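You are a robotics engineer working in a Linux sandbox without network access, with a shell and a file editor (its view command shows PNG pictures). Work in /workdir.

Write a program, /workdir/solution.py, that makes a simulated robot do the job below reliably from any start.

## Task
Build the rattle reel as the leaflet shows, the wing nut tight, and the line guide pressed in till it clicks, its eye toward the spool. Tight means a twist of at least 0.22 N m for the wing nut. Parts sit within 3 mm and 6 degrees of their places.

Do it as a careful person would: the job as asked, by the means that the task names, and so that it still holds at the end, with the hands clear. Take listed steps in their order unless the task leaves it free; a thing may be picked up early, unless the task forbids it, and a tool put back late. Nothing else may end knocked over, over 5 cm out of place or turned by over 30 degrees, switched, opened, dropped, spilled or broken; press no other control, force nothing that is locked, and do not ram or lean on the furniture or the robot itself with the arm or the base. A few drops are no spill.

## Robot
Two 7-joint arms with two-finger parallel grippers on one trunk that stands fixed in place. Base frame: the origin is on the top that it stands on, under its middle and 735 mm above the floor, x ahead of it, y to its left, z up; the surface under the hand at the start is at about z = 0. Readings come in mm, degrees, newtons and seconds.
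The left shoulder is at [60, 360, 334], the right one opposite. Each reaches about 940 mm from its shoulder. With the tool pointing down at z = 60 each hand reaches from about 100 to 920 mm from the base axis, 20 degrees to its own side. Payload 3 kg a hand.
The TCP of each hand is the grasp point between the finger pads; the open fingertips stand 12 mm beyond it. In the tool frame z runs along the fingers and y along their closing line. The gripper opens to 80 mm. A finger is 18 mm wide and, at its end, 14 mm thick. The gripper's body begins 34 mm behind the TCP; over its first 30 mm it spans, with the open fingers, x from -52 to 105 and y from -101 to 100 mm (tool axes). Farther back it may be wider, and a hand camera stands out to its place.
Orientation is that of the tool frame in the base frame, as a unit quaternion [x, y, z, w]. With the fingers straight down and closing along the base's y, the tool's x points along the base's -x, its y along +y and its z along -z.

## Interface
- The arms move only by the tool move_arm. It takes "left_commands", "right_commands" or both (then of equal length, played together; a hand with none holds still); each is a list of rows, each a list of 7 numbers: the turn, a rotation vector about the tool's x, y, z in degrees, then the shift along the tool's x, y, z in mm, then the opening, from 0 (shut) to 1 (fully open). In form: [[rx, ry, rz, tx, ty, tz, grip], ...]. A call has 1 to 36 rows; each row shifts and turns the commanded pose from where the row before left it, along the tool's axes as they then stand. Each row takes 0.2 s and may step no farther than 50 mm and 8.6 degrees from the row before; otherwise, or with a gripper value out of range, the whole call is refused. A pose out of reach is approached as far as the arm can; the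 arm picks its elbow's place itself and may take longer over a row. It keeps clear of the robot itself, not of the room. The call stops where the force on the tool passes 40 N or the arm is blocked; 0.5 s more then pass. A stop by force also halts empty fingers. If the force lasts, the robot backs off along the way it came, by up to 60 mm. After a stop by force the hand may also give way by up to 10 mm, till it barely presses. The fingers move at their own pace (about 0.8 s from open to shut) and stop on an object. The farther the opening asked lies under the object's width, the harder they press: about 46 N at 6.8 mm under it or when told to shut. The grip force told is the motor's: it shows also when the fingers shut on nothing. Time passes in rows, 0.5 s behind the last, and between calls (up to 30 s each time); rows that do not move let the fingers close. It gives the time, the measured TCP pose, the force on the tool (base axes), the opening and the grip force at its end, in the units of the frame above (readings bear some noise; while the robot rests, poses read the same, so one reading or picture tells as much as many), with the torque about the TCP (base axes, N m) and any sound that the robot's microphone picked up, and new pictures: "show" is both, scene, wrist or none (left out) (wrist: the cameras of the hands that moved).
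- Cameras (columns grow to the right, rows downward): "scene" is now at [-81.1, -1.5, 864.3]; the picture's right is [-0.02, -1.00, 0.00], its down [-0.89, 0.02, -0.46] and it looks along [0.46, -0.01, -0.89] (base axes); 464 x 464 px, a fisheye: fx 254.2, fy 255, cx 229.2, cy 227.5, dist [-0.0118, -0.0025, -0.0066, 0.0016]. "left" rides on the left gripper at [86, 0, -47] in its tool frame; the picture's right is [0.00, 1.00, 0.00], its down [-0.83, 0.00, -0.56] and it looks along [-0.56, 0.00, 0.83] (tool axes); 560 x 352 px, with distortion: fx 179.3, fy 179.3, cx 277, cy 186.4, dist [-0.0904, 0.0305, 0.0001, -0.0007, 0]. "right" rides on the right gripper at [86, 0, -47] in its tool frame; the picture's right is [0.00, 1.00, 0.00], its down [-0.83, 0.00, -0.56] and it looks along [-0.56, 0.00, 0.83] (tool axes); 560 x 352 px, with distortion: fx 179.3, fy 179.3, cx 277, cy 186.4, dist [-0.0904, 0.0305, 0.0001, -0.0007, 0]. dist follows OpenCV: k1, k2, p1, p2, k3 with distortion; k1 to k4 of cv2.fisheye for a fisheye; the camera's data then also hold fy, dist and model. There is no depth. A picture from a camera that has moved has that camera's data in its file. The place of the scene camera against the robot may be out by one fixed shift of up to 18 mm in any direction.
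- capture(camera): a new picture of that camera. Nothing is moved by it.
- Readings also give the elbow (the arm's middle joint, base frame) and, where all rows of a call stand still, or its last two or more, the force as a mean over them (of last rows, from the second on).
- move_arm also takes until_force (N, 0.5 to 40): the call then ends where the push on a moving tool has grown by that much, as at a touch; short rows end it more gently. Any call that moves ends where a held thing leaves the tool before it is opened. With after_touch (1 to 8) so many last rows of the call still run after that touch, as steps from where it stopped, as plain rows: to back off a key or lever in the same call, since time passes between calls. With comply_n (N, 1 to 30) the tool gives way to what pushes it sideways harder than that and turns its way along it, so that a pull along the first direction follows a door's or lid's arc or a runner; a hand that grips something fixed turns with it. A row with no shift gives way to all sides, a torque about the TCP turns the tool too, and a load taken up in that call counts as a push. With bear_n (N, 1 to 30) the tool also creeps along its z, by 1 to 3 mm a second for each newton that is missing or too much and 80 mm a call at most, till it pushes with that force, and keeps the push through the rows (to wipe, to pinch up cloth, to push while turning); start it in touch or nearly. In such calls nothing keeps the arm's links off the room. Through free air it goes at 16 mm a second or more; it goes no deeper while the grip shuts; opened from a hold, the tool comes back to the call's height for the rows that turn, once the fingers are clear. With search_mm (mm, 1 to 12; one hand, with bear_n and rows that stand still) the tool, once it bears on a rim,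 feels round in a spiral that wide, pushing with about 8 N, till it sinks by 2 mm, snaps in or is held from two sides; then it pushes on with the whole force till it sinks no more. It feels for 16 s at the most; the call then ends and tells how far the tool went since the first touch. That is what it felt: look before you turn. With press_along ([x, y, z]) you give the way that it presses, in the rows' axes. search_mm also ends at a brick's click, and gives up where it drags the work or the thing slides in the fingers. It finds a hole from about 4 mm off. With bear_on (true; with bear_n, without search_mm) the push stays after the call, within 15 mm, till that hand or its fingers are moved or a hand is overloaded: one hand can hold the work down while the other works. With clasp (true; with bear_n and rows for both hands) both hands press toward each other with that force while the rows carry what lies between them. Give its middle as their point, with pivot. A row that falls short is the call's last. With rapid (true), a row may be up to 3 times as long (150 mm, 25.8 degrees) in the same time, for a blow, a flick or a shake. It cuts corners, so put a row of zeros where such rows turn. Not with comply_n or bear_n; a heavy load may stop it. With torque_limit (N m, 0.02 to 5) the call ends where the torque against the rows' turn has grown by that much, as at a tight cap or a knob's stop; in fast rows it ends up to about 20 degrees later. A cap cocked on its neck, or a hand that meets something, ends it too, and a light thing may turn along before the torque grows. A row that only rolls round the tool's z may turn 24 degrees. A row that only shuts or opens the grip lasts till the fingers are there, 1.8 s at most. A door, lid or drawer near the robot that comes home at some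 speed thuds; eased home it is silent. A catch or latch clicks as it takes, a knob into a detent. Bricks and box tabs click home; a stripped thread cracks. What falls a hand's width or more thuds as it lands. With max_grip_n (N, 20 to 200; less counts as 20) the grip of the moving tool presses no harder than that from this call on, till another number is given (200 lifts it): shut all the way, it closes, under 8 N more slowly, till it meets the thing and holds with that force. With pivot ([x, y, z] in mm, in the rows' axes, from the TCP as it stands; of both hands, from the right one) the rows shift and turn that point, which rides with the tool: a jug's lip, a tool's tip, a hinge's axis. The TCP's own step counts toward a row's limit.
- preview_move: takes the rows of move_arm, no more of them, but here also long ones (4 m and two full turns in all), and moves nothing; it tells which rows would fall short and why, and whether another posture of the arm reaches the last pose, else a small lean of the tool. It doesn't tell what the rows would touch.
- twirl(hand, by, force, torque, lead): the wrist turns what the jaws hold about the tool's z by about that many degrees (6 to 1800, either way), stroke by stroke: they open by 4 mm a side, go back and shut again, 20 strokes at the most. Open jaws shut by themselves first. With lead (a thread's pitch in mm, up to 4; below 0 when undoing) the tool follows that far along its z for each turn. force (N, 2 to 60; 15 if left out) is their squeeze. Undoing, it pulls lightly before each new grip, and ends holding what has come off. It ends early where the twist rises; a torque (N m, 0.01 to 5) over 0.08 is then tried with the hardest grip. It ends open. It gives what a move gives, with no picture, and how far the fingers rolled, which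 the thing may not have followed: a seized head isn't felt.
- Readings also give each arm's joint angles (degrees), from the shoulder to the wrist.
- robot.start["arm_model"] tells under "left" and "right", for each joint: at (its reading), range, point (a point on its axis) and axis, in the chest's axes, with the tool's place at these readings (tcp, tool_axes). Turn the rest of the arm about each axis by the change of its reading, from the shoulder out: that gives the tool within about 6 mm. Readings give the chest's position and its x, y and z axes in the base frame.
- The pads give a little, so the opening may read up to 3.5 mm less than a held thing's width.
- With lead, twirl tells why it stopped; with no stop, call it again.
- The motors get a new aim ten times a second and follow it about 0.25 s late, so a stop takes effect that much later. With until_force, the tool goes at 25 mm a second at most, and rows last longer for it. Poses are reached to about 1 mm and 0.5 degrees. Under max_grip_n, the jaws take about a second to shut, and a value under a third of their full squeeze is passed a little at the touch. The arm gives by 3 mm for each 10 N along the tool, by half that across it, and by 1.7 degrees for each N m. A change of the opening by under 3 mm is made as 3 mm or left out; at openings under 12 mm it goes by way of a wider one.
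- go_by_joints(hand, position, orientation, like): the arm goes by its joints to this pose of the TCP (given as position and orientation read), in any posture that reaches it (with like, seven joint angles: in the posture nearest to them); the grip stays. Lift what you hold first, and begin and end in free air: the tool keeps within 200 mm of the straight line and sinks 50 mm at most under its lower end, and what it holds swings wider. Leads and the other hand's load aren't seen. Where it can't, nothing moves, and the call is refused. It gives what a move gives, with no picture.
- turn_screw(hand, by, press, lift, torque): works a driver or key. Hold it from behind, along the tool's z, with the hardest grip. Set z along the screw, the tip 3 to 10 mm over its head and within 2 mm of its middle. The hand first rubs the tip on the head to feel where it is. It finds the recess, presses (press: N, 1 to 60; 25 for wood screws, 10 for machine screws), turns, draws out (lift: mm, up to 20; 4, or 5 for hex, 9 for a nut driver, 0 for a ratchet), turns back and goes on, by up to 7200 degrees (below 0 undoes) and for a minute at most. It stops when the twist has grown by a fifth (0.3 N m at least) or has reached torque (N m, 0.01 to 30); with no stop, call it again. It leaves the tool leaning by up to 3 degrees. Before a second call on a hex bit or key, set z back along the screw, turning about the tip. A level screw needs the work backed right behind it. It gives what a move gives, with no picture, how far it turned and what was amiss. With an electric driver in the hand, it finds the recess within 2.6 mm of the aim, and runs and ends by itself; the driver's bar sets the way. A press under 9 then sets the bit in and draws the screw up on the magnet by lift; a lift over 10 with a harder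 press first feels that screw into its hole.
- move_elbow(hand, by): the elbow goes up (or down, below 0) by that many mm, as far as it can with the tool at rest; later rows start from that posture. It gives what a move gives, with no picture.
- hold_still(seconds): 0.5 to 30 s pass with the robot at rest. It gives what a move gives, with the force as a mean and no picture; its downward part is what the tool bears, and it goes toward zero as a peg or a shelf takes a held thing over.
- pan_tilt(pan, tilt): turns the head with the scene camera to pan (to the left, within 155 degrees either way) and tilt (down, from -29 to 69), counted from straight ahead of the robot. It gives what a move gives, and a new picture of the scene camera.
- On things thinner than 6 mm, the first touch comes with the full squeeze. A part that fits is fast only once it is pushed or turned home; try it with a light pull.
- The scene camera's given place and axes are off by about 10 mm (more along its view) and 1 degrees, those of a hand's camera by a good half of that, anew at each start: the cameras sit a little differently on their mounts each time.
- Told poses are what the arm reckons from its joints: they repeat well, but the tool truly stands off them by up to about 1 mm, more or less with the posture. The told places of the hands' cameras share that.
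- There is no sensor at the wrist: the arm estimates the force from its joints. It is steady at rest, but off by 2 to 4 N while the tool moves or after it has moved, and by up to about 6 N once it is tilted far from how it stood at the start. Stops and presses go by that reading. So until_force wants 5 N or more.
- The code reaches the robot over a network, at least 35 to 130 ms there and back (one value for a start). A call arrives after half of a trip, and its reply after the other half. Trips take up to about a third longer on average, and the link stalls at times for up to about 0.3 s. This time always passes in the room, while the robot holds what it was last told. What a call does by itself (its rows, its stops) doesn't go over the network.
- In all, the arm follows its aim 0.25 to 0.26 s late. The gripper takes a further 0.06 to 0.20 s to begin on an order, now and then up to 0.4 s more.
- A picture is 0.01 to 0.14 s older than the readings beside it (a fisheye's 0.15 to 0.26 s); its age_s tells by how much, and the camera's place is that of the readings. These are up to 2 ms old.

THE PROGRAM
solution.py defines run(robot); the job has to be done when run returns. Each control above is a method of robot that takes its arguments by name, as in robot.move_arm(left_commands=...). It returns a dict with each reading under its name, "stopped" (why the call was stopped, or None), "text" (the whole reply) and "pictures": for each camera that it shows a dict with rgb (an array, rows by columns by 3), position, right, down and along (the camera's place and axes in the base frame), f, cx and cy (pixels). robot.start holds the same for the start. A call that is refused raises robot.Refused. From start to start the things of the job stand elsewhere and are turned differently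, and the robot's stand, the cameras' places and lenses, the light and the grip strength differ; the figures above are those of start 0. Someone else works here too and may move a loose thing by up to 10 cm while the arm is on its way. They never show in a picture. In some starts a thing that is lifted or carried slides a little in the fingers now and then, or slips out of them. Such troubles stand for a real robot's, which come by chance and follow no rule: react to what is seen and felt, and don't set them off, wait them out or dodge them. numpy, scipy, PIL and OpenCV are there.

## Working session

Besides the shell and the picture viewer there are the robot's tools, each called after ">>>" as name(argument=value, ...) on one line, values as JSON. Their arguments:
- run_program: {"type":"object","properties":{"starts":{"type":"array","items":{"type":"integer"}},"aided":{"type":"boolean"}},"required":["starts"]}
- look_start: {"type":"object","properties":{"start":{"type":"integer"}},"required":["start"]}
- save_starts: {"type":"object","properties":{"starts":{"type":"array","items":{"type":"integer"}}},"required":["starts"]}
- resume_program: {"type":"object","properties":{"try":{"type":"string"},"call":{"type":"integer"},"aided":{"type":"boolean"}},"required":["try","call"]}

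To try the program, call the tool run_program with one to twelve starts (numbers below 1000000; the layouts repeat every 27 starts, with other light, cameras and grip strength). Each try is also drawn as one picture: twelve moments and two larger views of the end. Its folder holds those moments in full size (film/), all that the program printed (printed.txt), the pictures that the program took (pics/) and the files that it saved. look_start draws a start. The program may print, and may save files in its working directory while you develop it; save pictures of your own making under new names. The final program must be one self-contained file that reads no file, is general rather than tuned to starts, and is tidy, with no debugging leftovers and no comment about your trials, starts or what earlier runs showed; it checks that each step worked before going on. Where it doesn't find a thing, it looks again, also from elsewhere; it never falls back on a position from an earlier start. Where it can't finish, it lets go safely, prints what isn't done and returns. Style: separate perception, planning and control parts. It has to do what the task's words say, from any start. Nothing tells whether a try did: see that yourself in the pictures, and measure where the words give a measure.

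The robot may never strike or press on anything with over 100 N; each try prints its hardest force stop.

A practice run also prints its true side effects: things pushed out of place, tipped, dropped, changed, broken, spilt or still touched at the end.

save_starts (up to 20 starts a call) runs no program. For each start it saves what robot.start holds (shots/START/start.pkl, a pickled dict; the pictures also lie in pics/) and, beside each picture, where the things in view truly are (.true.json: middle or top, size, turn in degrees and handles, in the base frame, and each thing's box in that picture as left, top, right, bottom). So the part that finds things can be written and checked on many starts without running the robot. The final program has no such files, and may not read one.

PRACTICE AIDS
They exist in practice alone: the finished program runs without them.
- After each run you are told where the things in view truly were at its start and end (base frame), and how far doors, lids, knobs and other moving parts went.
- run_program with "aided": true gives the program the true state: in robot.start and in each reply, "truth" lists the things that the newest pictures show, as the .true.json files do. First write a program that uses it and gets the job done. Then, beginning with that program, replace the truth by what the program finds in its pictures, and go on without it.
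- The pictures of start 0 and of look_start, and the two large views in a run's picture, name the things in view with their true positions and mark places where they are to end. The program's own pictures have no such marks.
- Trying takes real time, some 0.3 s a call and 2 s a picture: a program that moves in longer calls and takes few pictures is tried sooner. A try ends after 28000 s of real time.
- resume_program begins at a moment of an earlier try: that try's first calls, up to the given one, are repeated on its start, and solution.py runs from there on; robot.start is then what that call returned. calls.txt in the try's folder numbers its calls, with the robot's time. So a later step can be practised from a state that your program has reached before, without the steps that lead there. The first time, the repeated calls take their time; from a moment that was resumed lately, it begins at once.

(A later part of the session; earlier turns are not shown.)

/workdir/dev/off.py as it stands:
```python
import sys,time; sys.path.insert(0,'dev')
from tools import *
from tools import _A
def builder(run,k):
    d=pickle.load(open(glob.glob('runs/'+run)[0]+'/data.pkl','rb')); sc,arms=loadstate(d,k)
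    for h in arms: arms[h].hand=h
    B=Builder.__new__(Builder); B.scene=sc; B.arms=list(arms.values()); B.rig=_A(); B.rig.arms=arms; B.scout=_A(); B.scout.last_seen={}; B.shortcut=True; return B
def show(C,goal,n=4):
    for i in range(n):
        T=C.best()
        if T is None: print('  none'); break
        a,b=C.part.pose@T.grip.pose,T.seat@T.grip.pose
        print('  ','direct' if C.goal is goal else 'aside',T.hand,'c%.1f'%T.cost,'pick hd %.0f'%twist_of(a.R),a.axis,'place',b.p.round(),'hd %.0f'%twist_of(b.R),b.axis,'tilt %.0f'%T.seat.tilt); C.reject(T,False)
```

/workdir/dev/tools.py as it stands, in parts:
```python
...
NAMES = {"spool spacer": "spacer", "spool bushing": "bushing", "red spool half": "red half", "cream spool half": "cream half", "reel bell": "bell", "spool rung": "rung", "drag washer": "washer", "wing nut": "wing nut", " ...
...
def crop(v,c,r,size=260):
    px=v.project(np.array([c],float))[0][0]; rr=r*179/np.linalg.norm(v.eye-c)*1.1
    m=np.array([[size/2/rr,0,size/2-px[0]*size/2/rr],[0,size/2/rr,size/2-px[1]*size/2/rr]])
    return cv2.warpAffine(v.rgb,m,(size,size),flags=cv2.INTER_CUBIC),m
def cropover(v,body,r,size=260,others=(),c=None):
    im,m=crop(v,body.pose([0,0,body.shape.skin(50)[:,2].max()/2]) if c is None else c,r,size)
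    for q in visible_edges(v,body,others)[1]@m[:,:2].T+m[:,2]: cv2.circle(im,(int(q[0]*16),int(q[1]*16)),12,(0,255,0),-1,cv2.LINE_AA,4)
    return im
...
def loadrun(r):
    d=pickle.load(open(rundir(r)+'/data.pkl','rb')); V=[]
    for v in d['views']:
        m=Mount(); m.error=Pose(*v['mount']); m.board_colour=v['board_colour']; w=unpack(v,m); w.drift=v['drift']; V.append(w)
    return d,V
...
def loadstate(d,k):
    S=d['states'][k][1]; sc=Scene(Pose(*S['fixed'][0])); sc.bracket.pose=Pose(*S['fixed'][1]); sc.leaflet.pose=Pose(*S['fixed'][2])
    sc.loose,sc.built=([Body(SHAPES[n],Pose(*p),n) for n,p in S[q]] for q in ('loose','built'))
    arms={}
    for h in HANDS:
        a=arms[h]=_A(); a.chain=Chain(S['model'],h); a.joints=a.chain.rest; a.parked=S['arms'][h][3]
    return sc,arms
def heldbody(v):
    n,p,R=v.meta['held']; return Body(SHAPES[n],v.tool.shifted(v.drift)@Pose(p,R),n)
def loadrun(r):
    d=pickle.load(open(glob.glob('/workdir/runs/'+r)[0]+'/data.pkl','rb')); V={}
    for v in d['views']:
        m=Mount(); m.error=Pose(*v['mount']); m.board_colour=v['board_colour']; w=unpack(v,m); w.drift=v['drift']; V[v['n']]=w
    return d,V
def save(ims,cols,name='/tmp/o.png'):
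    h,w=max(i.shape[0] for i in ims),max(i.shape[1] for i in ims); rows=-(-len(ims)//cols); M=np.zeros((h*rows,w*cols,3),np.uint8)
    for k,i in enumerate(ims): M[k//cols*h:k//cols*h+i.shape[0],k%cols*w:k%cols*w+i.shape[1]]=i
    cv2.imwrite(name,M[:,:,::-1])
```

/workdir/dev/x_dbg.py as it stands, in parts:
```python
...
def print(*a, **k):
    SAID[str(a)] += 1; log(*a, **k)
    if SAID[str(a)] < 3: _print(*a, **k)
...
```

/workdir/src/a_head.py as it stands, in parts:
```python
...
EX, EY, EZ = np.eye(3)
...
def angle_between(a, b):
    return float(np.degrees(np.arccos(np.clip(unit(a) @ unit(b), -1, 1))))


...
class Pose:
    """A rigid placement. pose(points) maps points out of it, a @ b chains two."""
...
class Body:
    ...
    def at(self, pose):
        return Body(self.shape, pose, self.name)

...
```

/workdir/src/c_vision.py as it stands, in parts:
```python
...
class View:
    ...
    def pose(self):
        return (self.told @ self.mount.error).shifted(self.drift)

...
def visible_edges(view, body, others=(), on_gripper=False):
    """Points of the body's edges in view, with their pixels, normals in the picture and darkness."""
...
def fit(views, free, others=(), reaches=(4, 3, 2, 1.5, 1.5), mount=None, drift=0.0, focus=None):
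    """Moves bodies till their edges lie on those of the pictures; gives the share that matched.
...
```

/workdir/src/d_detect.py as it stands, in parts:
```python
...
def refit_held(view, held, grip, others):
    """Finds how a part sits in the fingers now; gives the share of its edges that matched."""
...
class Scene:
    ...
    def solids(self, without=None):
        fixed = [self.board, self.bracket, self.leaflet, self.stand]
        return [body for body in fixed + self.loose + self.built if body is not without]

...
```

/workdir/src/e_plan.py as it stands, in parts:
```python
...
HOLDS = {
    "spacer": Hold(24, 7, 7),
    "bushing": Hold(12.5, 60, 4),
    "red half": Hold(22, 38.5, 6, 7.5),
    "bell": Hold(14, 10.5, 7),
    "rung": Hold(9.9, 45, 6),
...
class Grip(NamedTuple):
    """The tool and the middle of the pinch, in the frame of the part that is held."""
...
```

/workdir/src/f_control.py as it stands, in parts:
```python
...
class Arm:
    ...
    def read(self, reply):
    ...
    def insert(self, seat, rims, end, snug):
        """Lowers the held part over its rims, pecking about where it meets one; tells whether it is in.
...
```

```bash
cd /workdir; grep -v -E "stance|stroke" runs/041_start23/log.txt | cut -c1-170
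```

```text
12 place_part cream half call 290 t 472 short 0
 take l c0.4 lean 0 hd -83>-78 fall 0 agr 0.81 moved [ 0.3  0.5 -0.1] w 25.1/26
 held 0.65 end 0.0 d [ 0.  -0.2  0. ] [ 0.2  0.3 -0. ] off [ 0.5 -0.1 -1.1] yaw -160.1
seat [ 302.7 -216.    86.8] [ 302.9 -215.2   12.7] [ 0.5 -0.1 -1.1]
  touch holding [ 0.3 -0.8 12.6] F [-0.8  0.9  0.2]
follow [ 0.8 -0.2 12.9] 6.6 19.9 [('red', [303.0, -216.0, 65.0], -41.0, 0), ('cre', [304.0, -216.0, 111.0], -33.0, 0)]
follow [-0.2 -0.3  1.2] 0.2 19.9 [('red', [303.0, -216.0, 65.0], -41.0, 0), ('cre', [303.0, -216.0, 99.0], -40.0, 0)]
 seen True 0.66 n439 [-0.4 -0.4  0.6] true (array([0.4, 0. , 0.2]), -40.0, 0)
13 place_part washer call 323 t 519 short 0
 take l c0.6 lean 0 hd -120>-45 fall 2 agr 0.74 moved [ 0.2 -0.2  0. ] w 24.1/26
 held 0.55 end 4.2 d [-0.3 -0.1 -0.3] [0.  1.8 0. ] off [ 0.2 -0.1 -0.7] 
seat [ 302.2 -215.4  112.7] [ 302.2 -215.4   12.7] [ 0.2 -0.1 -0.7]
 seen True 0.77 n103 [ 0.5 -0.4 -0.5] true (array([-0.3,  0.5, -0.2]), 29.0, 0)
14 place_part wing nut call 340 t 540 short 0
 search wing nut 1 [(array([293., -55.,  26.]), 19)]
Trying again: the wing nut isn't where it was.
14 place_part wing nut call 344 t 545 short 0
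 take l c0.8 lean -18 hd 61>-90 fall 0 agr 0.62 moved [-0.1 -1.4  0.1] w 16.9/18
 held 0.47 end 1.5 d [-0.2 -0.2 -0. ] [-0.2  0.6 -0.4] off [ 0.1 -0.4 -1. ] 
seat [ 302.2 -215.5  123.4] [ 302.2 -215.5   12.7] [ 0.1 -0.4 -1. ]
  touch holding [ 0.2 -0.7  8.4] F [-0.2  0.6 -0.5]
  touch holding [-0.4  0.5  7.7] F [-0.3  1.2 -1.3]
  touch holding [ 0.8 -0.6  6.2] F [-1.2  0.2  0.2]
 seen True 0.55 n198 [ 0.3  0.2 -0.1] true (array([ 0.7,  0.7, -0.7]), -91.0, 0)
15 tighten  call 367 t 580 short 0
  screwed True 2230 0.0
 seen False 0.45 n150 [ 0.1 -0.1 -0.8] true (array([ 0.2,  0.5, -0.7]), -125.0, 0)
 seen False 0.43 n173 [-0.1 -0.1  0.7] true (array([-0.3,  0.7, -0.7]), -125.0, 0)
 seen True 0.55 n157 [-0.3  0.2 -0.1] true (array([-0.7,  0.3, -0.7]), -125.0, 0)
15 place_part guide call 461 t 790 short 0
 take r c2.8 lean -42 hd 108>105 fall 0 agr 0.66 moved [-0.1  0.2 -0. ] w 12.2/13
 held 0.55 end 3.0 d [ 2.3 -0.2 -6. ] [ 0.3 -9.8 -0.6] off [ 0.7 -1.5 -0.6] 
seat [ 247.1 -158.6   22.7] [ 303.8 -215.1   12.7] [ 0.7 -1.5 -0.6]
  touch holding [-0.8  1.4 15. ] F [ 1.3 -0.8 -0.5]
  touch holding [-0.3 -0.1 14.7] F [ 0.5 -0.4  0.1]
  touch holding [-0.1  0.1 14.9] F [ 2.  -0.6  0.4]
  touch holding [ 0.1 -0.2 14.7] F [ 1.7 -1.7 -1.5]
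  touch holding [-0.4 -0.3 14.8] F [ 0.9 -0.6  0. ]
  touch holding [-0.2  0.  14.8] F [ 1.8 -1.1  0.6]
  touch holding [-0.4  0.6 14.7] F [ 0.4 -1.5 -0.4]
  touch holding [-0.2  0.9 14.8] F [ 1.  -1.1  0. ]
  touch holding [-0.2  0.2 14.6] F [ 1.3 -2.7  0.5]
  touch holding [ 0.   0.2 14.6] F [ 0.2 -2.  -0.1]
  touch holding [ 0.  -0.1 14.5] F [ 0.1 -1.  -0.6]
  touch holding [-0.9  0.1 14.5] F [ 0.2 -2.2 -0.8]
  touch holding [-0.5 -0.4 14.3] F [ 0.5 -2.1 -1.3]
 held 0.66 end 3.0 d [0.5 0.1 0.6] [-1.5  0.3  0.9] off [ 0.9 -2.  -0.3] 
seat [ 247.8 -157.9   22.7] [ 304.2 -214.6   12.7] [ 0.9 -2.  -0.3]
  touch holding [-0.7  0.  14.7] F [ 1.2 -1.  -0.6]
  touch holding [-0.4 -0.2 14.7] F [ 0.2 -1.2 -0.1]
  touch holding [-0.1 -0.7 14.8] F [ 1.1 -1.5 -1.1]
  touch holding [-0.   0.1 14.6] F [ 0.6 -1.5  0.7]
  touch holding [-0.6 -0.8 14.6] F [-0.2 -1.2  0.8]
  touch holding [-0.2 -0.4 14.6] F [ 0.6 -1.   0.8]
  touch holding [-0.3 -0.4 14.7] F [ 0.5 -0.8  0.2]
  touch holding [ 0.   0.5 14.6] F [ 0.8 -0.9 -0.2]
  touch holding [-0.1 -0.5 14.5] F [ 0.1 -0.8 -0.4]
  touch holding [-0.4 -0.1 14.4] F [-0.5 -1.6 -0.1]
  touch holding [-0.1  0.7 14.5] F [-0.7 -1.3 -0.4]
  touch holding [-0.  -0.5 14.5] F [ 0.  -1.9  0.4]
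  touch holding [-0.3 -0.  14.3] F [-0.5 -0.9 -0.8]
 held 0.62 end 3.0 d [ 0.3 -0.2 -0.1] [ 1.2 -0.2 -1.2] off [ 1.  -1.9 -0.2] 
seat [ 248.1 -157.7   22.7] [ 304.5 -214.4   12.7] [ 1.  -1.9 -0.2]
  touch holding [-1.1 -0.3 14.8] F [ 0.8 -1.   0.2]
  touch holding [ 0.6  0.8 14.7] F [ 1.9 -1.5 -0.3]
  touch holding [-0.3 -0.7 14.6] F [ 1.8 -2.5 -0.6]
  touch holding [-0.4  0.6 14.6] F [ 0.4 -2.2  0. ]
  touch holding [-0.3 -0.4 14.6] F [ 1.5 -1.3 -0.4]
  touch holding [ 0.3 -0.1 14.3] F [ 0.8 -1.7 -0.7]
  touch holding [-0.1  0.4 14.4] F [ 1.7 -0.1 -0.8]
  touch holding [ 0.3  0.1 14.4] F [ 1.5 -2.2 -1.4]
  touch holding [-0.1 -0.3 14.4] F [ 1.7 -0.7 -0.6]
  touch holding [ 0.3  0.2 14.4] F [ 0.5 -1.9 -1.1]
  touch holding [ 0.8 -0.  14.4] F [ 1.3 -2.  -1.3]
  touch holding [-0.3  0.1 14.3] F [ 1.4 -2.8 -0.8]
  touch holding [-0.3  0.2 14.3] F [ 0.8 -1.9 -1. ]
Trying again: the guide won't go in.
  touch holding [0.9 0.2 6.1] F [ 1.1 -1.9  1.9]
 search guide 1 [(array([232.,   5.,  43.]), 0)]
15 place_part guide call 571 t 922 short 0
 search guide 1 [(array([245.,  -4.,  21.]), 90)]
Trying again: the guide isn't where it was.
15 place_part guide call 577 t 936 short 0
 search guide 1 []
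 take ASIDE tilt 90>0 l c4.8 lean -47 hd -50>180 fall 0 agr 0.44 moved [-1.2 -0.  -0. ] w 11.7/13
  touch holding [ 0.5 -0.2  1.5] F [1.5 1.5 0.5]
 search guide 1 [(array([119., -21.,  21.]), 90)]
15 place_part guide call 591 t 960 short 0
 search guide 1 [(array([156., -28.,  21.]), 90)]
Trying again: the guide isn't where it was.
15 place_part guide call 595 t 966 short 0
 search guide 1 []
Trying again: the guide lies a little off.
15 place_part guide call 599 t 972 short 0
 search guide 1 [(array([195., -11.,  42.]), 0)]
Trying again: the guide isn't where it was.
15 place_part guide call 609 t 984 short 4
 search guide 1 []
 take l c1.3 lean 0 hd 13>-45 fall 0 agr 0.57 moved [-2.6 -1.3 -0. ] w 12.2/13
 held 0.55 end 3.0 d [-0.3 -0.3 -1.3] [ 0.2 -0.5  1.5] off [ 0.1 -0.5  0.4] 
seat [ 247.5 -157.7   22.7] [ 303.9 -214.4   12.7] [ 0.1 -0.5  0.4]
  touch holding [ 0.2 -0.8  9.7] F [0.1 0.7 1.9]
  touch holding [-0.6  0.4  9.7] F [-0.3  1.2  0.8]
  touch holding [ 0.  -0.4  9.5] F [0.1 2.5 0. ]
  touch holding [0.2 0.1 9.6] F [0.1 1.4 0.2]
  touch holding [-0.2 -0.2  9.5] F [0.8 0.7 0.1]
  touch holding [ 0.3 -0.   9.6] F [ 1.2  1.2 -0.4]
  ODD 636 ['heard: snap'] ['heard']
  press 22 [ 248.1 -159.    59.8] True
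 seen True 0.50 n163 [-0.3 -0.4  0.4] true (array([-0.4,  0.5, -1.2]), -45.0, 0)
END call 641 t 1030 short 4 0
```

```bash
cd /workdir; cat > dev/t.py <<'E'
from off import *
d,V=loadrun('041_start23')
ks=[k for k in V if k>461]; print(ks)
for k in ks: print(k,V[k].meta['hand'],[(t['centre'],t['yaw'],t['tilt']) for t in V[k].meta['truth'] if 'guide' in t['name']], V[k].meta['held'] and heldbody(V[k]).middle)
ims=[cv2.resize(V[k].rgb,None,fx=1.2,fy=1.2,interpolation=cv2.INTER_CUBIC) for k in ks[:6]]
save(ims,2)
E
python3 -c "import sys;sys.path.insert(0,'dev');exec(open('dev/t.py').read())"
```

```text
[467, 474, 505, 536, 571, 577, 581, 591, 595, 599, 609, 613, 620, 639]
467 right [([430.0, -411.0, 49.0], -45.0, 0)] None
474 right [([246.0, -159.0, 71.0], -48.0, 0)] [ 246.06 -159.19   72.11]
505 right [([248.0, -162.0, 66.0], -48.0, 9)] [ 247.04 -159.01   72.41]
536 right [([249.0, -161.0, 67.0], -46.0, 7)] [ 248.27 -158.37   72.64]
571 right [([242.0, -4.0, 18.0], -135.0, 90)] None
577 left [([242.0, -4.0, 18.0], -135.0, 90)] None
581 left [([242.0, -4.0, 18.0], -135.0, 90)] None
591 left [([191.0, -13.0, 43.0], 10.0, 0)] None
595 left [([191.0, -13.0, 43.0], 10.0, 0)] None
599 left [([191.0, -13.0, 43.0], 10.0, 0)] None
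609 left [([191.0, -13.0, 43.0], 10.0, 0)] None
613 left [([191.0, -13.0, 43.0], 10.0, 0)] None
620 left [([248.0, -157.0, 72.0], -47.0, 1)] [ 248.72 -158.18   72.33]
639 left [([247.0, -157.0, 52.0], -45.0, 0)] None
```

View /tmp/o.png

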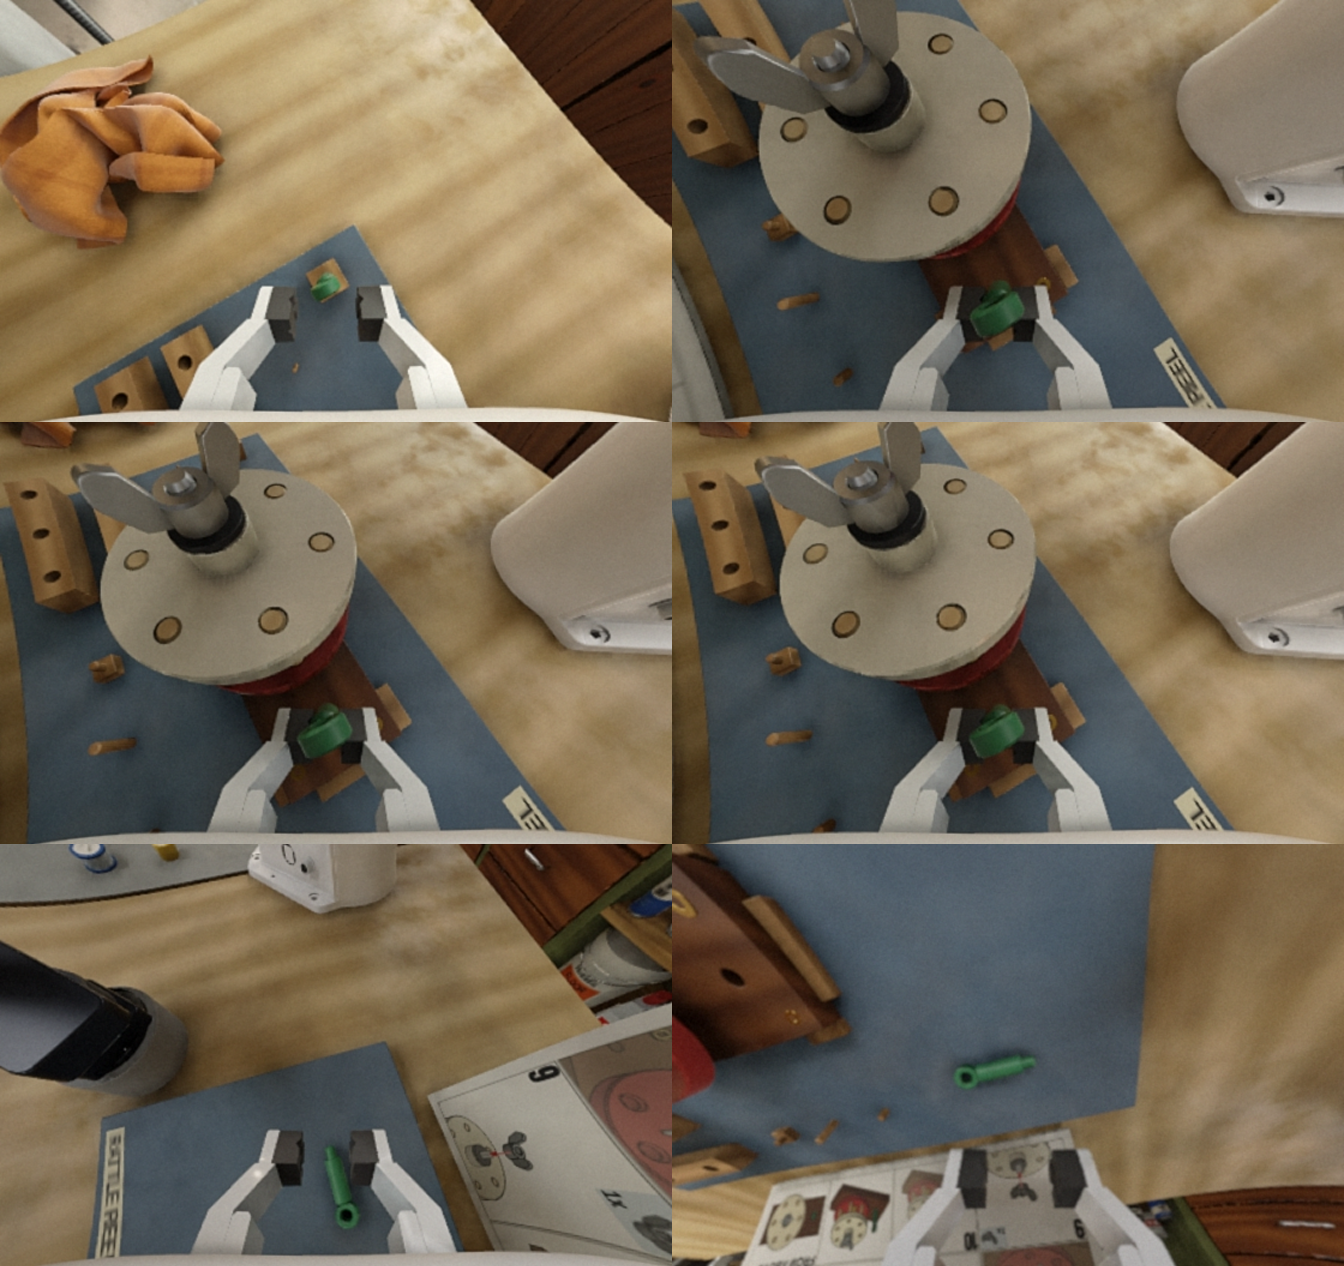

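```bash
cd /workdir; cat > dev/heldstat.py <<'E'
from off import *
def cases():
    for r in sorted(glob.glob('runs/0[345]*/data.pkl')):
        run=r.split('/')[1]
        if run[:3] in ('038','039','040'): continue
        d,V=loadrun(run); St=sorted((v[0],k) for k,v in d['states'].items() if isinstance(k,str) or True) if 0 else sorted(((v[0],str(k),k) for k,v in d['states'].items()))
        last=None
        for n,v in V.items():
            if not v.meta['held'] or not v.meta['truth']: continue
            key=[k for m,_,k in St if m<n][-1]
            if key==last: continue
            last=key
            sc,arms=loadstate(d,key); h=heldbody(v)
            T=[t for t in v.meta['truth'] if NAMES.get(t['name'])==h.name and np.linalg.norm(np.array(t['centre'])-h.middle)<20]
            if not T or abs(v.opening-HOLDS[h.name].width)>5: continue
            yield run,n,v,h,sc,T[0]
if __name__=='__main__' or 1:
  if 'NOSHOW' not in globals():
    for run,n,v,h,sc,t in cases():
        g=Grip(Pose(),HOLDS[h.name].height*EZ,0); nom=h.at(h.pose)
        along=angle_between(v.eye-h.middle,h.pose.axis)
        b=h.at(h.pose); s0=fit([v],[(b,(0.5,0.5,0.5,1,1,1))],sc.solids())
        s=refit_held(v,h,g,sc.solids())
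        print(run,n,'%-6s'%h.name[:6],'view %2.0f'%along,'n%3d'%len(visible_edges(v,nom,sc.solids())[0]),'s0 %.2f s %.2f'%(s0,s),'true-nom',(np.array(t['centre'])-nom.middle).round(1),t['tilt'],'est-nom',(h.middle-nom.middle).round(1),'%.0f'%h.pose.tilt)
E
python3 -c "import sys;sys.path.insert(0,'dev');exec(open('dev/heldstat.py').read())" | sort -k3,3 -k5,5n | cut -c1-130
```

```text
037_start8 180 bell   view 17 n 60 s0 0.47 s 0.45 true-nom [ 0.7 -1.1 -0.7] 1 est-nom [ 0.1 -0.4 -0.3] 0
037_start23 170 bell   view 33 n 49 s0 0.53 s 0.53 true-nom [-0.9  0.9  0.1] 0 est-nom [-0.  0.  0.] 0
037_start2 187 bell   view 37 n 35 s0 0.49 s 0.47 true-nom [-0.6  0.3 -0.2] 0 est-nom [-0.6  2.2 -3.7] 0
037_start23 144 bell   view 38 n 49 s0 0.61 s 0.63 true-nom [-0.3 -0.6  0.3] 0 est-nom [-0.  -0.   0.2] 1
037_start8 216 bell   view 40 n 21 s0 0.42 s 0.60 true-nom [-2.2 -0.2 -0.9] 2 est-nom [-0.3  0.1 -1.2] 0
031_start5 138 bell   view 44 n 25 s0 0.68 s 0.66 true-nom [-0.  -0.1  0.9] 0 est-nom [ 0.1 -0.3  0.5] 0
031_start7 127 bell   view 44 n 13 s0 0.64 s 0.63 true-nom [-0.3  0.  -0.3] 1 est-nom [-0.2  0.1  0.5] 0
037_start7 127 bell   view 44 n 26 s0 0.72 s 0.73 true-nom [-0.1  0.6  0.5] 0 est-nom [-2.5 -2.8 -3.1] 6
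037_start7 166 bell   view 44 n 10 s0 0.86 s 0.96 true-nom [-1.   0.2 -0. ] 0 est-nom [-0.   0.1 -0.2] 0
031_start8 146 bell   view 45 n 20 s0 0.52 s 0.71 true-nom [-0.5  1.5  0.1] 0 est-nom [-0.1  0.   0.2] 1
037_start8 157 bell   view 45 n  4 s0 1.00 s 1.00 true-nom [-0.   0.4 -0. ] 0 est-nom [ 0.  0. -0.] 0
037_start2 164 bell   view 46 n 11 s0 0.73 s 0.73 true-nom [-0.7  1.4  0.7] 0 est-nom [ 0.   0.  -0.2] 0
031_start2 170 bell   view 47 n 12 s0 0.88 s 0.89 true-nom [-0.4  1.6  0.1] 0 est-nom [ 0.1  0.1 -0.5] 0
031_start23 146 bell   view 47 n  0 s0 0.00 s 0.00 true-nom [ 1.   1.1 -0.4] 1 est-nom [0. 0. 0.] 0
037_start23 126 bell   view 47 n 48 s0 0.54 s 0.63 true-nom [0.4 1.1 0.6] 0 est-nom [-0.1  0.1  0.2] 2
031_start7 151 bell   view 65 n 54 s0 0.56 s 0.54 true-nom [-1.1  0.1  0.1] 0 est-nom [-0.2  0.2  0.4] 1
037_start7 148 bell   view 65 n 54 s0 0.59 s 0.43 true-nom [-0.8  1.  -0.1] 0 est-nom [ 0.2 -0.  -0.2] 0
031_start2 236 bell   view 77 n 55 s0 0.45 s 0.44 true-nom [-1.4  0.5  0.7] 0 est-nom [-0.  -0.   0.2] 1
037_start2 216 bell   view 77 n 58 s0 0.43 s 0.43 true-nom [-0.8  0.2  0.3] 0 est-nom [ 0.1  0.2 -0.5] 0
031_start23 167 bell   view 79 n 55 s0 0.39 s 0.38 true-nom [ 0.1 -0.9 -0.3] 0 est-nom [-0.1 -0.   0.1] 1
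031_start5 56 bushin view 47 n126 s0 0.92 s 0.92 true-nom [-1.3 -0.3 -0.1] 0 est-nom [-0.4  0.1  0.8] 1
031_start7 56 bushin view 47 n125 s0 0.71 s 0.74 true-nom [-2.1  0.1  0. ] 1 est-nom [-0.5 -0.1  0.9] 1
031_start8 59 bushin view 47 n127 s0 0.89 s 0.91 true-nom [-2.3 -0.3 -1.9] 0 est-nom [-0.4  0.1 -0.7] 1
037_start7 56 bushin view 47 n126 s0 0.78 s 0.75 true-nom [-2.2  0.2  0.6] 1 est-nom [-0.1 -0.4  0.5] 0
037_start8 57 bushin view 47 n127 s0 0.86 s 0.86 true-nom [-2.4 -0.1 -0.8] 0 est-nom [-0.1 -0.  -0.6] 1
031_start0 57 bushin view 48 n128 s0 0.82 s 0.82 true-nom [-1.3 -0.5 -0.7] 1 est-nom [0.2 0.1 0.6] 0
031_start2 73 bushin view 49 n132 s0 0.86 s 0.86 true-nom [-0.   1.1 -0.3] 0 est-nom [-0.  -0.   0.8] 1
031_start23 56 bushin view 49 n130 s0 0.80 s 0.79 true-nom [-1.5  0.4 -0.2] 0 est-nom [-0.  -0.2  1.1] 1
037_start2 56 bushin view 49 n128 s0 0.89 s 0.91 true-nom [-2.   0.2  0.5] 0 est-nom [-0.2 -0.1  0.8] 1
037_start23 56 bushin view 49 n130 s0 0.79 s 0.77 true-nom [-1.4  0.4 -0.3] 0 est-nom [ 0.1 -0.1  0.8] 1
037_start7 339 cream  view 52 n355 s0 0.76 s 0.76 true-nom [-0.9 -0.1 -0.7] 0 est-nom [-0.2  0.   0.5] 0
030_start6 378 cream  view 53 n353 s0 0.77 s 0.76 true-nom [ 1.  -0.5  0.1] 0 est-nom [-0.2 -0.1  0.8] 0
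037_start2 348 cream  view 55 n366 s0 0.74 s 0.74 true-nom [-1.1 -1.  -0.4] 0 est-nom [ 0.1 -0.2 -0.2] 0
037_start23 307 cream  view 55 n357 s0 0.68 s 0.67 true-nom [-0.4 -0.7 -0.7] 0 est-nom [-0.  -0.2  0.2] 0
041_start23 307 cream  view 56 n366 s0 0.65 s 0.65 true-nom [-0.4  0.7 -0.6] 0 est-nom [-0.2  0.  -0. ] 0
041_start23 474 guide  view 12 n114 s0 0.41 s 0.56 true-nom [-0.1  0.2 -1.1] 0 est-nom [-0.6  2.5  7.1] 10
037_start7 475 guide  view 14 n128 s0 0.46 s 0.48 true-nom [-0.5 -0.6  0.8] 1 est-nom [0.1 0.1 0.6] 0
041_start23 620 guide  view 59 n122 s0 0.31 s 0.54 true-nom [-0.7  1.2 -0.3] 1 est-nom [ 0.  -0.5  1.3] 0
030_start6 518 guide  view 88 n114 s0 0.65 s 0.60 true-nom [ 0.2 -0.7 -0.3] 1 est-nom [-0.1 -0.7  0.9] 2
037_start2 509 guide  view 90 n113 s0 0.72 s 0.69 true-nom [-1.3  0.2 -1. ] 0 est-nom [ 0.1 -0.3  0.5] 2
031_start0 111 red ha view 76 n456 s0 0.62 s 0.66 true-nom [-2.5 -0.5  0.5] 1 est-nom [ 0.1 -0.3  0.7] 0
031_start2 146 red ha view 72 n443 s0 0.63 s 0.64 true-nom [-2.   1.3  0.2] 0 est-nom [-0.2  0.6  0.8] 1
031_start23 128 red ha view 22 n471 s0 0.56 s 0.55 true-nom [-0.1  0.2 -0.6] 0 est-nom [ 0.2 -0.3  0.2] 0
031_start5 120 red ha view 32 n391 s0 0.79 s 0.78 true-nom [-0.3 -0.3  0. ] 1 est-nom [-0.2 -0.5 -0.1] 0
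031_start7 109 red ha view 76 n459 s0 0.67 s 0.68 true-nom [-1.8 -0.4  0. ] 1 est-nom [-1.  -0.6  0.8] 1
031_start8 110 red ha view 30 n482 s0 0.84 s 0.84 true-nom [-0.1 -0.5  0.1] 0 est-nom [-0.2 -0.3 -0.2] 0
037_start2 146 red ha view 12 n473 s0 0.71 s 0.69 true-nom [-1.9 -0.6 -0.1] 0 est-nom [-0.1 -0.   0.2] 0
037_start23 108 red ha view 82 n343 s0 0.61 s 0.62 true-nom [-1.5  1.4  0. ] 0 est-nom [-0.2  0.   0.8] 0
037_start7 107 red ha view 10 n339 s0 0.74 s 0.75 true-nom [-1.1 -0.5 -0. ] 0 est-nom [-0.2  0.1 -0.4] 1
037_start8 120 red ha view 30 n475 s0 0.76 s 0.77 true-nom [-1.5 -0.2  1.2] 0 est-nom [-0.1 -0.1  1.4] 0
037_start8 317 rung   view 40 n 73 s0 0.66 s 0.67 true-nom [-1.2  1.7  0.3] 1 est-nom [-0.2  0.5 -0.1] 1
037_start7 194 rung   view 48 n 77 s0 0.93 s 0.95 true-nom [-0.8  0.3 -0.1] 0 est-nom [-0.3  0.4  0.4] 1
037_start7 230 rung   view 48 n 77 s0 0.88 s 0.89 true-nom [-1.4  0.8  0.1] 0 est-nom [-0.6  0.3  0.3] 2
037_start7 248 rung   view 48 n 77 s0 0.79 s 0.82 true-nom [-0.5  0.2 -0.5] 0 est-nom [-0.4  0.2  0.4] 1
037_start7 315 rung   view 48 n 14 s0 0.68 s 0.68 true-nom [-0.9  0.9 -0.4] 1 est-nom [-0.  -0.  -0.1] 0
037_start8 245 rung   view 48 n 79 s0 0.73 s 0.77 true-nom [-0.5  1.1  0.1] 0 est-nom [0.4 0.4 0.4] 1
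037_start8 299 rung   view 48 n 79 s0 0.92 s 0.92 true-nom [-0.2  1.3 -0.3] 0 est-nom [-0.2  0.5  0.1] 1
037_start7 212 rung   view 49 n 75 s0 0.87 s 0.91 true-nom [-1.5  1.1 -0.2] 0 est-nom [-0.2  0.5 -0.1] 1
037_start8 263 rung   view 49 n 77 s0 0.78 s 0.78 true-nom [-0.7  0.7  0.2] 0 est-nom [ 0.3 -0.1  0.3] 1
037_start8 281 rung   view 49 n 14 s0 0.27 s 0.71 true-nom [0.3 0.4 0.3] 1 est-nom [ 4.5  1.2 -1.5] 30
037_start2 234 rung   view 51 n 75 s0 0.59 s 0.60 true-nom [-0.9  0.7 -0. ] 0 est-nom [0.3 0.3 0. ] 1
037_start2 252 rung   view 51 n 74 s0 0.86 s 0.86 true-nom [-0.7 -0.5 -0.3] 0 est-nom [-0.2  0.2  0.1] 0
037_start2 270 rung   view 51 n 75 s0 0.90 s 0.92 true-nom [-1.3 -0.6  0.2] 0 est-nom [-0.5 -0.   0.1] 1
037_start2 288 rung   view 51 n 75 s0 0.85 s 0.89 true-nom [-1.2 -0.4 -0.2] 0 est-nom [-0.5  0.1  0.2] 1
037_start23 193 rung   view 51 n 75 s0 0.72 s 0.72 true-nom [-0.  -0.1  0. ] 1 est-nom [-0.2 -0.1  0.8] 0
037_start23 211 rung   view 51 n 75 s0 0.78 s 0.82 true-nom [ 0.2 -0.1 -1.1] 0 est-nom [-0.6  0.3  0.6] 2
037_start23 229 rung   view 51 n 27 s0 0.77 s 0.76 true-nom [ 0.8  1.4 -0.7] 0 est-nom [0.4 0.1 0.7] 0
037_start23 247 rung   view 51 n 76 s0 0.69 s 0.73 true-nom [-0.4  1.7  1.5] 0 est-nom [ 0.1 -0.1  0.1] 0
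037_start23 619 rung   view 51 n 75 s0 0.71 s 0.71 true-nom [-0.7  3.   0.7] 0 est-nom [-0.  -0.   0.2] 0
037_start7 287 rung   view 57 n 81 s0 0.60 s 0.79 true-nom [ 0.   1.  -0.5] 1 est-nom [2.1 1.6 2.3] 2
037_start7 266 rung   view 58 n  2 s0 1.00 s 0.86 true-nom [-0.8  0.9  0.1] 1 est-nom [ 0.1 -0.   0.5] 0
037_start8 335 rung   view 58 n 79 s0 0.65 s 0.66 true-nom [-0.9  0.1 -0.6] 0 est-nom [ 0.6 -0.1  0.3] 1
037_start2 306 rung   view 60 n 78 s0 0.81 s 0.81 true-nom [-0.8  0.4  0.1] 1 est-nom [ 0.  -0.1  0.6] 0
037_start2 324 rung   view 60 n 76 s0 0.50 s 0.76 true-nom [ 0.9  3.5 -0.4] 1 est-nom [ 1.3  1.7 -0.1] 5
037_start23 265 rung   view 60 n 77 s0 0.72 s 0.68 true-nom [ 0.5 -0.8 -0.5] 0 est-nom [-0.1 -0.5  0. ] 1
037_start23 283 rung   view 60 n 77 s0 0.76 s 0.91 true-nom [-0.4  1.4 -0.7] 1 est-nom [-0.5  0.8  1.2] 2
031_start0 39 spacer view 26 n 83 s0 0.64 s 0.68 true-nom [-0.5 -0.4  0.3] 0 est-nom [0.3 0.1 0.3] 2
031_start5 38 spacer view 45 n 88 s0 0.73 s 0.78 true-nom [-0.3 -0.3 -0.3] 0 est-nom [0.1 0.  0.6] 2
031_start8 39 spacer view 56 n 81 s0 0.72 s 0.73 true-nom [-0.9 -0.4 -0.6] 0 est-nom [0.1 0.  0.3] 1
037_start8 39 spacer view 56 n 81 s0 0.78 s 0.76 true-nom [-0.7 -0.4 -0.9] 0 est-nom [ 0.  -0.   0.3] 1
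031_start2 55 spacer view 57 n 84 s0 0.76 s 0.75 true-nom [-0.4  0.6 -0.5] 0 est-nom [-0.4 -0.1 -0.4] 0
031_start23 38 spacer view 59 n 84 s0 0.69 s 0.74 true-nom [-0.2  0.3 -0.1] 0 est-nom [-0.2  0.   0.2] 1
037_start23 38 spacer view 60 n 84 s0 0.70 s 0.70 true-nom [-1.4  0.3  0.3] 0 est-nom [-0.   0.   0.4] 1
031_start7 38 spacer view 64 n 81 s0 0.84 s 0.84 true-nom [-1.1  0.  -0.8] 0 est-nom [ 0.  -0.1  0.6] 0
037_start7 38 spacer view 65 n 81 s0 0.81 s 0.82 true-nom [-0.3  0.2  0.1] 0 est-nom [ 0.2 -0.2  0.5] 0
037_start2 38 spacer view 66 n 85 s0 0.90 s 0.92 true-nom [-0.9 -0.2 -0.1] 0 est-nom [ 0.  -0.2  0.4] 0
037_start7 357 washer view 55 n 91 s0 0.71 s 0.70 true-nom [-2.5  0.5 -0.4] 0 est-nom [ 0.1 -0.1 -0.1] 2
030_start6 396 washer view 56 n 88 s0 0.68 s 0.69 true-nom [ 0.7 -1.3 -0.3] 0 est-nom [-0.2 -0.3  0.6] 1
037_start2 366 washer view 58 n 88 s0 0.54 s 0.53 true-nom [-1.4 -0.2 -0.4] 0 est-nom [ 0.2 -0.   0.4] 2
041_start23 334 washer view 59 n 88 s0 0.55 s 0.55 true-nom [ 0.3  0.7 -0.4] 0 est-nom [ 0.1 -0.2  0.3] 2
030_start6 414 wing n view 58 n161 s0 0.62 s 0.63 true-nom [ 0.9 -2.  -1.9] 3 est-nom [ 0.1 -0.5 -0.4] 3
037_start2 403 wing n view 60 n150 s0 0.54 s 0.60 true-nom [-1.1  0.5  0.5] 0 est-nom [-0.  -0.1  0.4] 1
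037_start7 375 wing n view 57 n157 s0 0.61 s 0.61 true-nom [-1.4  0.5  0.4] 0 est-nom [ 0.  -0.1  0.4] 2
041_start23 355 wing n view 61 n148 s0 0.46 s 0.48 true-nom [-0.  -0.5 -3.1] 18 est-nom [-0.2 -0.3  0. ] 1
```

```bash
cd /workdir; for s in 2 7; do grep -E "place_part|held|touch|Trying" runs/037_start$s/log.txt | grep -A2 -E "rung|bell" | grep -E "place_part|held|touch" | cut -c1-100 | paste - - | cut -c1-150| tail -13; done; cat > dev/t.py <<'E'
NOSHOW=1
exec(open('dev/heldstat.py').read())
ims=[]
for run,n,v,h,sc,t in cases():
    if (run,n) in (('037_start2',187),('037_start7',127),('037_start7',287),('037_start2',324),('041_start23',474),('041_start23',355)):
        g=Grip(Pose(),HOLDS[h.name].height*EZ,0); nom=h.at(h.pose); refit_held(v,h,g,sc.solids())
        ims+=[crop(v,nom.middle,32,300)[0],cropover(v,nom,32,300,sc.solids(),nom.middle),cropover(v,h,32,300,sc.solids(),nom.middle)]
save(ims,6)
E
python3 -c "import sys;sys.path.insert(0,'dev');exec(open('dev/t.py').read())"
```

```text
3 place_part bell call 153 t 270 short 13	 held 0.64 end 3.0 d [0.  0.  0.2] [0. 0. 0.] off [ 1.2 -0.2 -0.9] yaw 75.2
4 place_part bell call 174 t 297 short 13	 held 0.48 end 3.0 d [-0.1  0.1  0.9] [ 0.  -0.2  0. ] off [ 0.2 -0.4 -0.7] yaw 74.7
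5 place_part bell call 205 t 345 short 13	 held 0.45 end 3.9 d [ 0.2 -0.2  0.5] [-0.1 -0.   0. ] off [-0.3 -0.1 -2. ] yaw 74.2
6 place_part rung call 223 t 370 short 13	 held 0.60 end 3.0 d [ 0.1 -0.1 -0. ] [ 0.1  0.8 -0. ] off [ 0.5 -0.5 -1.1] yaw 74.2
7 place_part rung call 241 t 395 short 13	 held 0.86 end 3.0 d [ 0.1 -0.1 -0.1] [ 0.2  0.3 -0. ] off [ 0.4 -0.6 -1.4] yaw 74.8
8 place_part rung call 259 t 421 short 13	 held 0.94 end 3.0 d [ 0.1 -0.3 -0.1] [0.1 0.8 0. ] off [ 1.   0.1 -1.3] yaw 75.1
9 place_part rung call 277 t 447 short 13	 held 0.89 end 3.0 d [ 0.1 -0.2 -0.2] [ 0.4  0.6 -0. ] off [ 0.4 -0.1 -1.2] yaw 75.7
10 place_part rung call 295 t 474 short 13	 held 0.81 end 3.0 d [-0.1 -0.  -0.6] [-0.1  0.2  0. ] off [ 0.1 -0.5 -0.7] yaw 75.9
11 place_part rung call 313 t 502 short 13	 held 0.76 end 3.0 d [ 0.5 -0.1  0.2] [ 0.3  5.2 -0.1] off [ 0.6 -0.8 -1.2] yaw 75.7
12 place_part cream half call 331 t 526 short 13	
3 place_part bell call 114 t 213 short 0	 held 0.62 end 4.4 d [-0.  -0.2  0.4] [ 0.  -0.3 -0. ] off [ 0.7 -0.3 -1.3] yaw 74.7
4 place_part bell call 137 t 248 short 0	 held 0.42 end 6.9 d [0.  0.1 0.1] [ 0.   0.3 -0. ] off [ 0.6 -0.3 -0.9] yaw 74.7
5 place_part bell call 155 t 270 short 0	 held 0.96 end 3.0 d [0.  0.1 0.2] [ 0.  -0.1  0. ] off [ 0.4 -0.4 -1. ] yaw 74.7
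6 place_part rung call 183 t 317 short 0	 held 0.95 end 3.0 d [ 0.2 -0.  -0.4] [0.2 0.7 0. ] off [ 0.6 -0.4 -1.3] yaw 74.9
7 place_part rung call 201 t 345 short 0	 held 0.91 end 3.0 d [0.3 0.  0.1] [-0.1  0.8 -0. ] off [ 0.8 -0.3 -1.6] yaw 74.4
8 place_part rung call 219 t 371 short 0	 held 0.89 end 3.0 d [ 0.2 -0.  -0.3] [-0.   1.4  0. ] off [ 0.6 -0.1 -1.2] yaw 74.1
9 place_part rung call 237 t 396 short 0	 held 0.83 end 3.0 d [ 0.1 -0.1 -0.3] [0.4 0.8 0. ] off [ 0.1 -0.3 -1.4] yaw 74.0
10 place_part rung call 255 t 423 short 0	 held 0.86 end 3.0 d [-0.1  0.  -0.5] [-0.  -0.1  0. ] off [ 0.3 -0.6 -1.3] yaw 74.1
11 place_part rung call 276 t 450 short 0	 held 0.77 end 3.0 d [ 1.7  0.2 -2.6] [-0.3  1.4  0.1] off [ 0.3 -1.  -1.2] yaw 74.7
  touch holding [ 0.9 -0.   6.4] F [1.7 1.1 1.5]	11 place_part rung call 304 t 491 short 0
 held 0.68 end 3.0 d [ 0.  -0.   0.1] [0. 0. 0.] off [ 0.5 -0.4 -1.4] yaw 70.9	12 place_part cream half call 322 t 512 short 0
```

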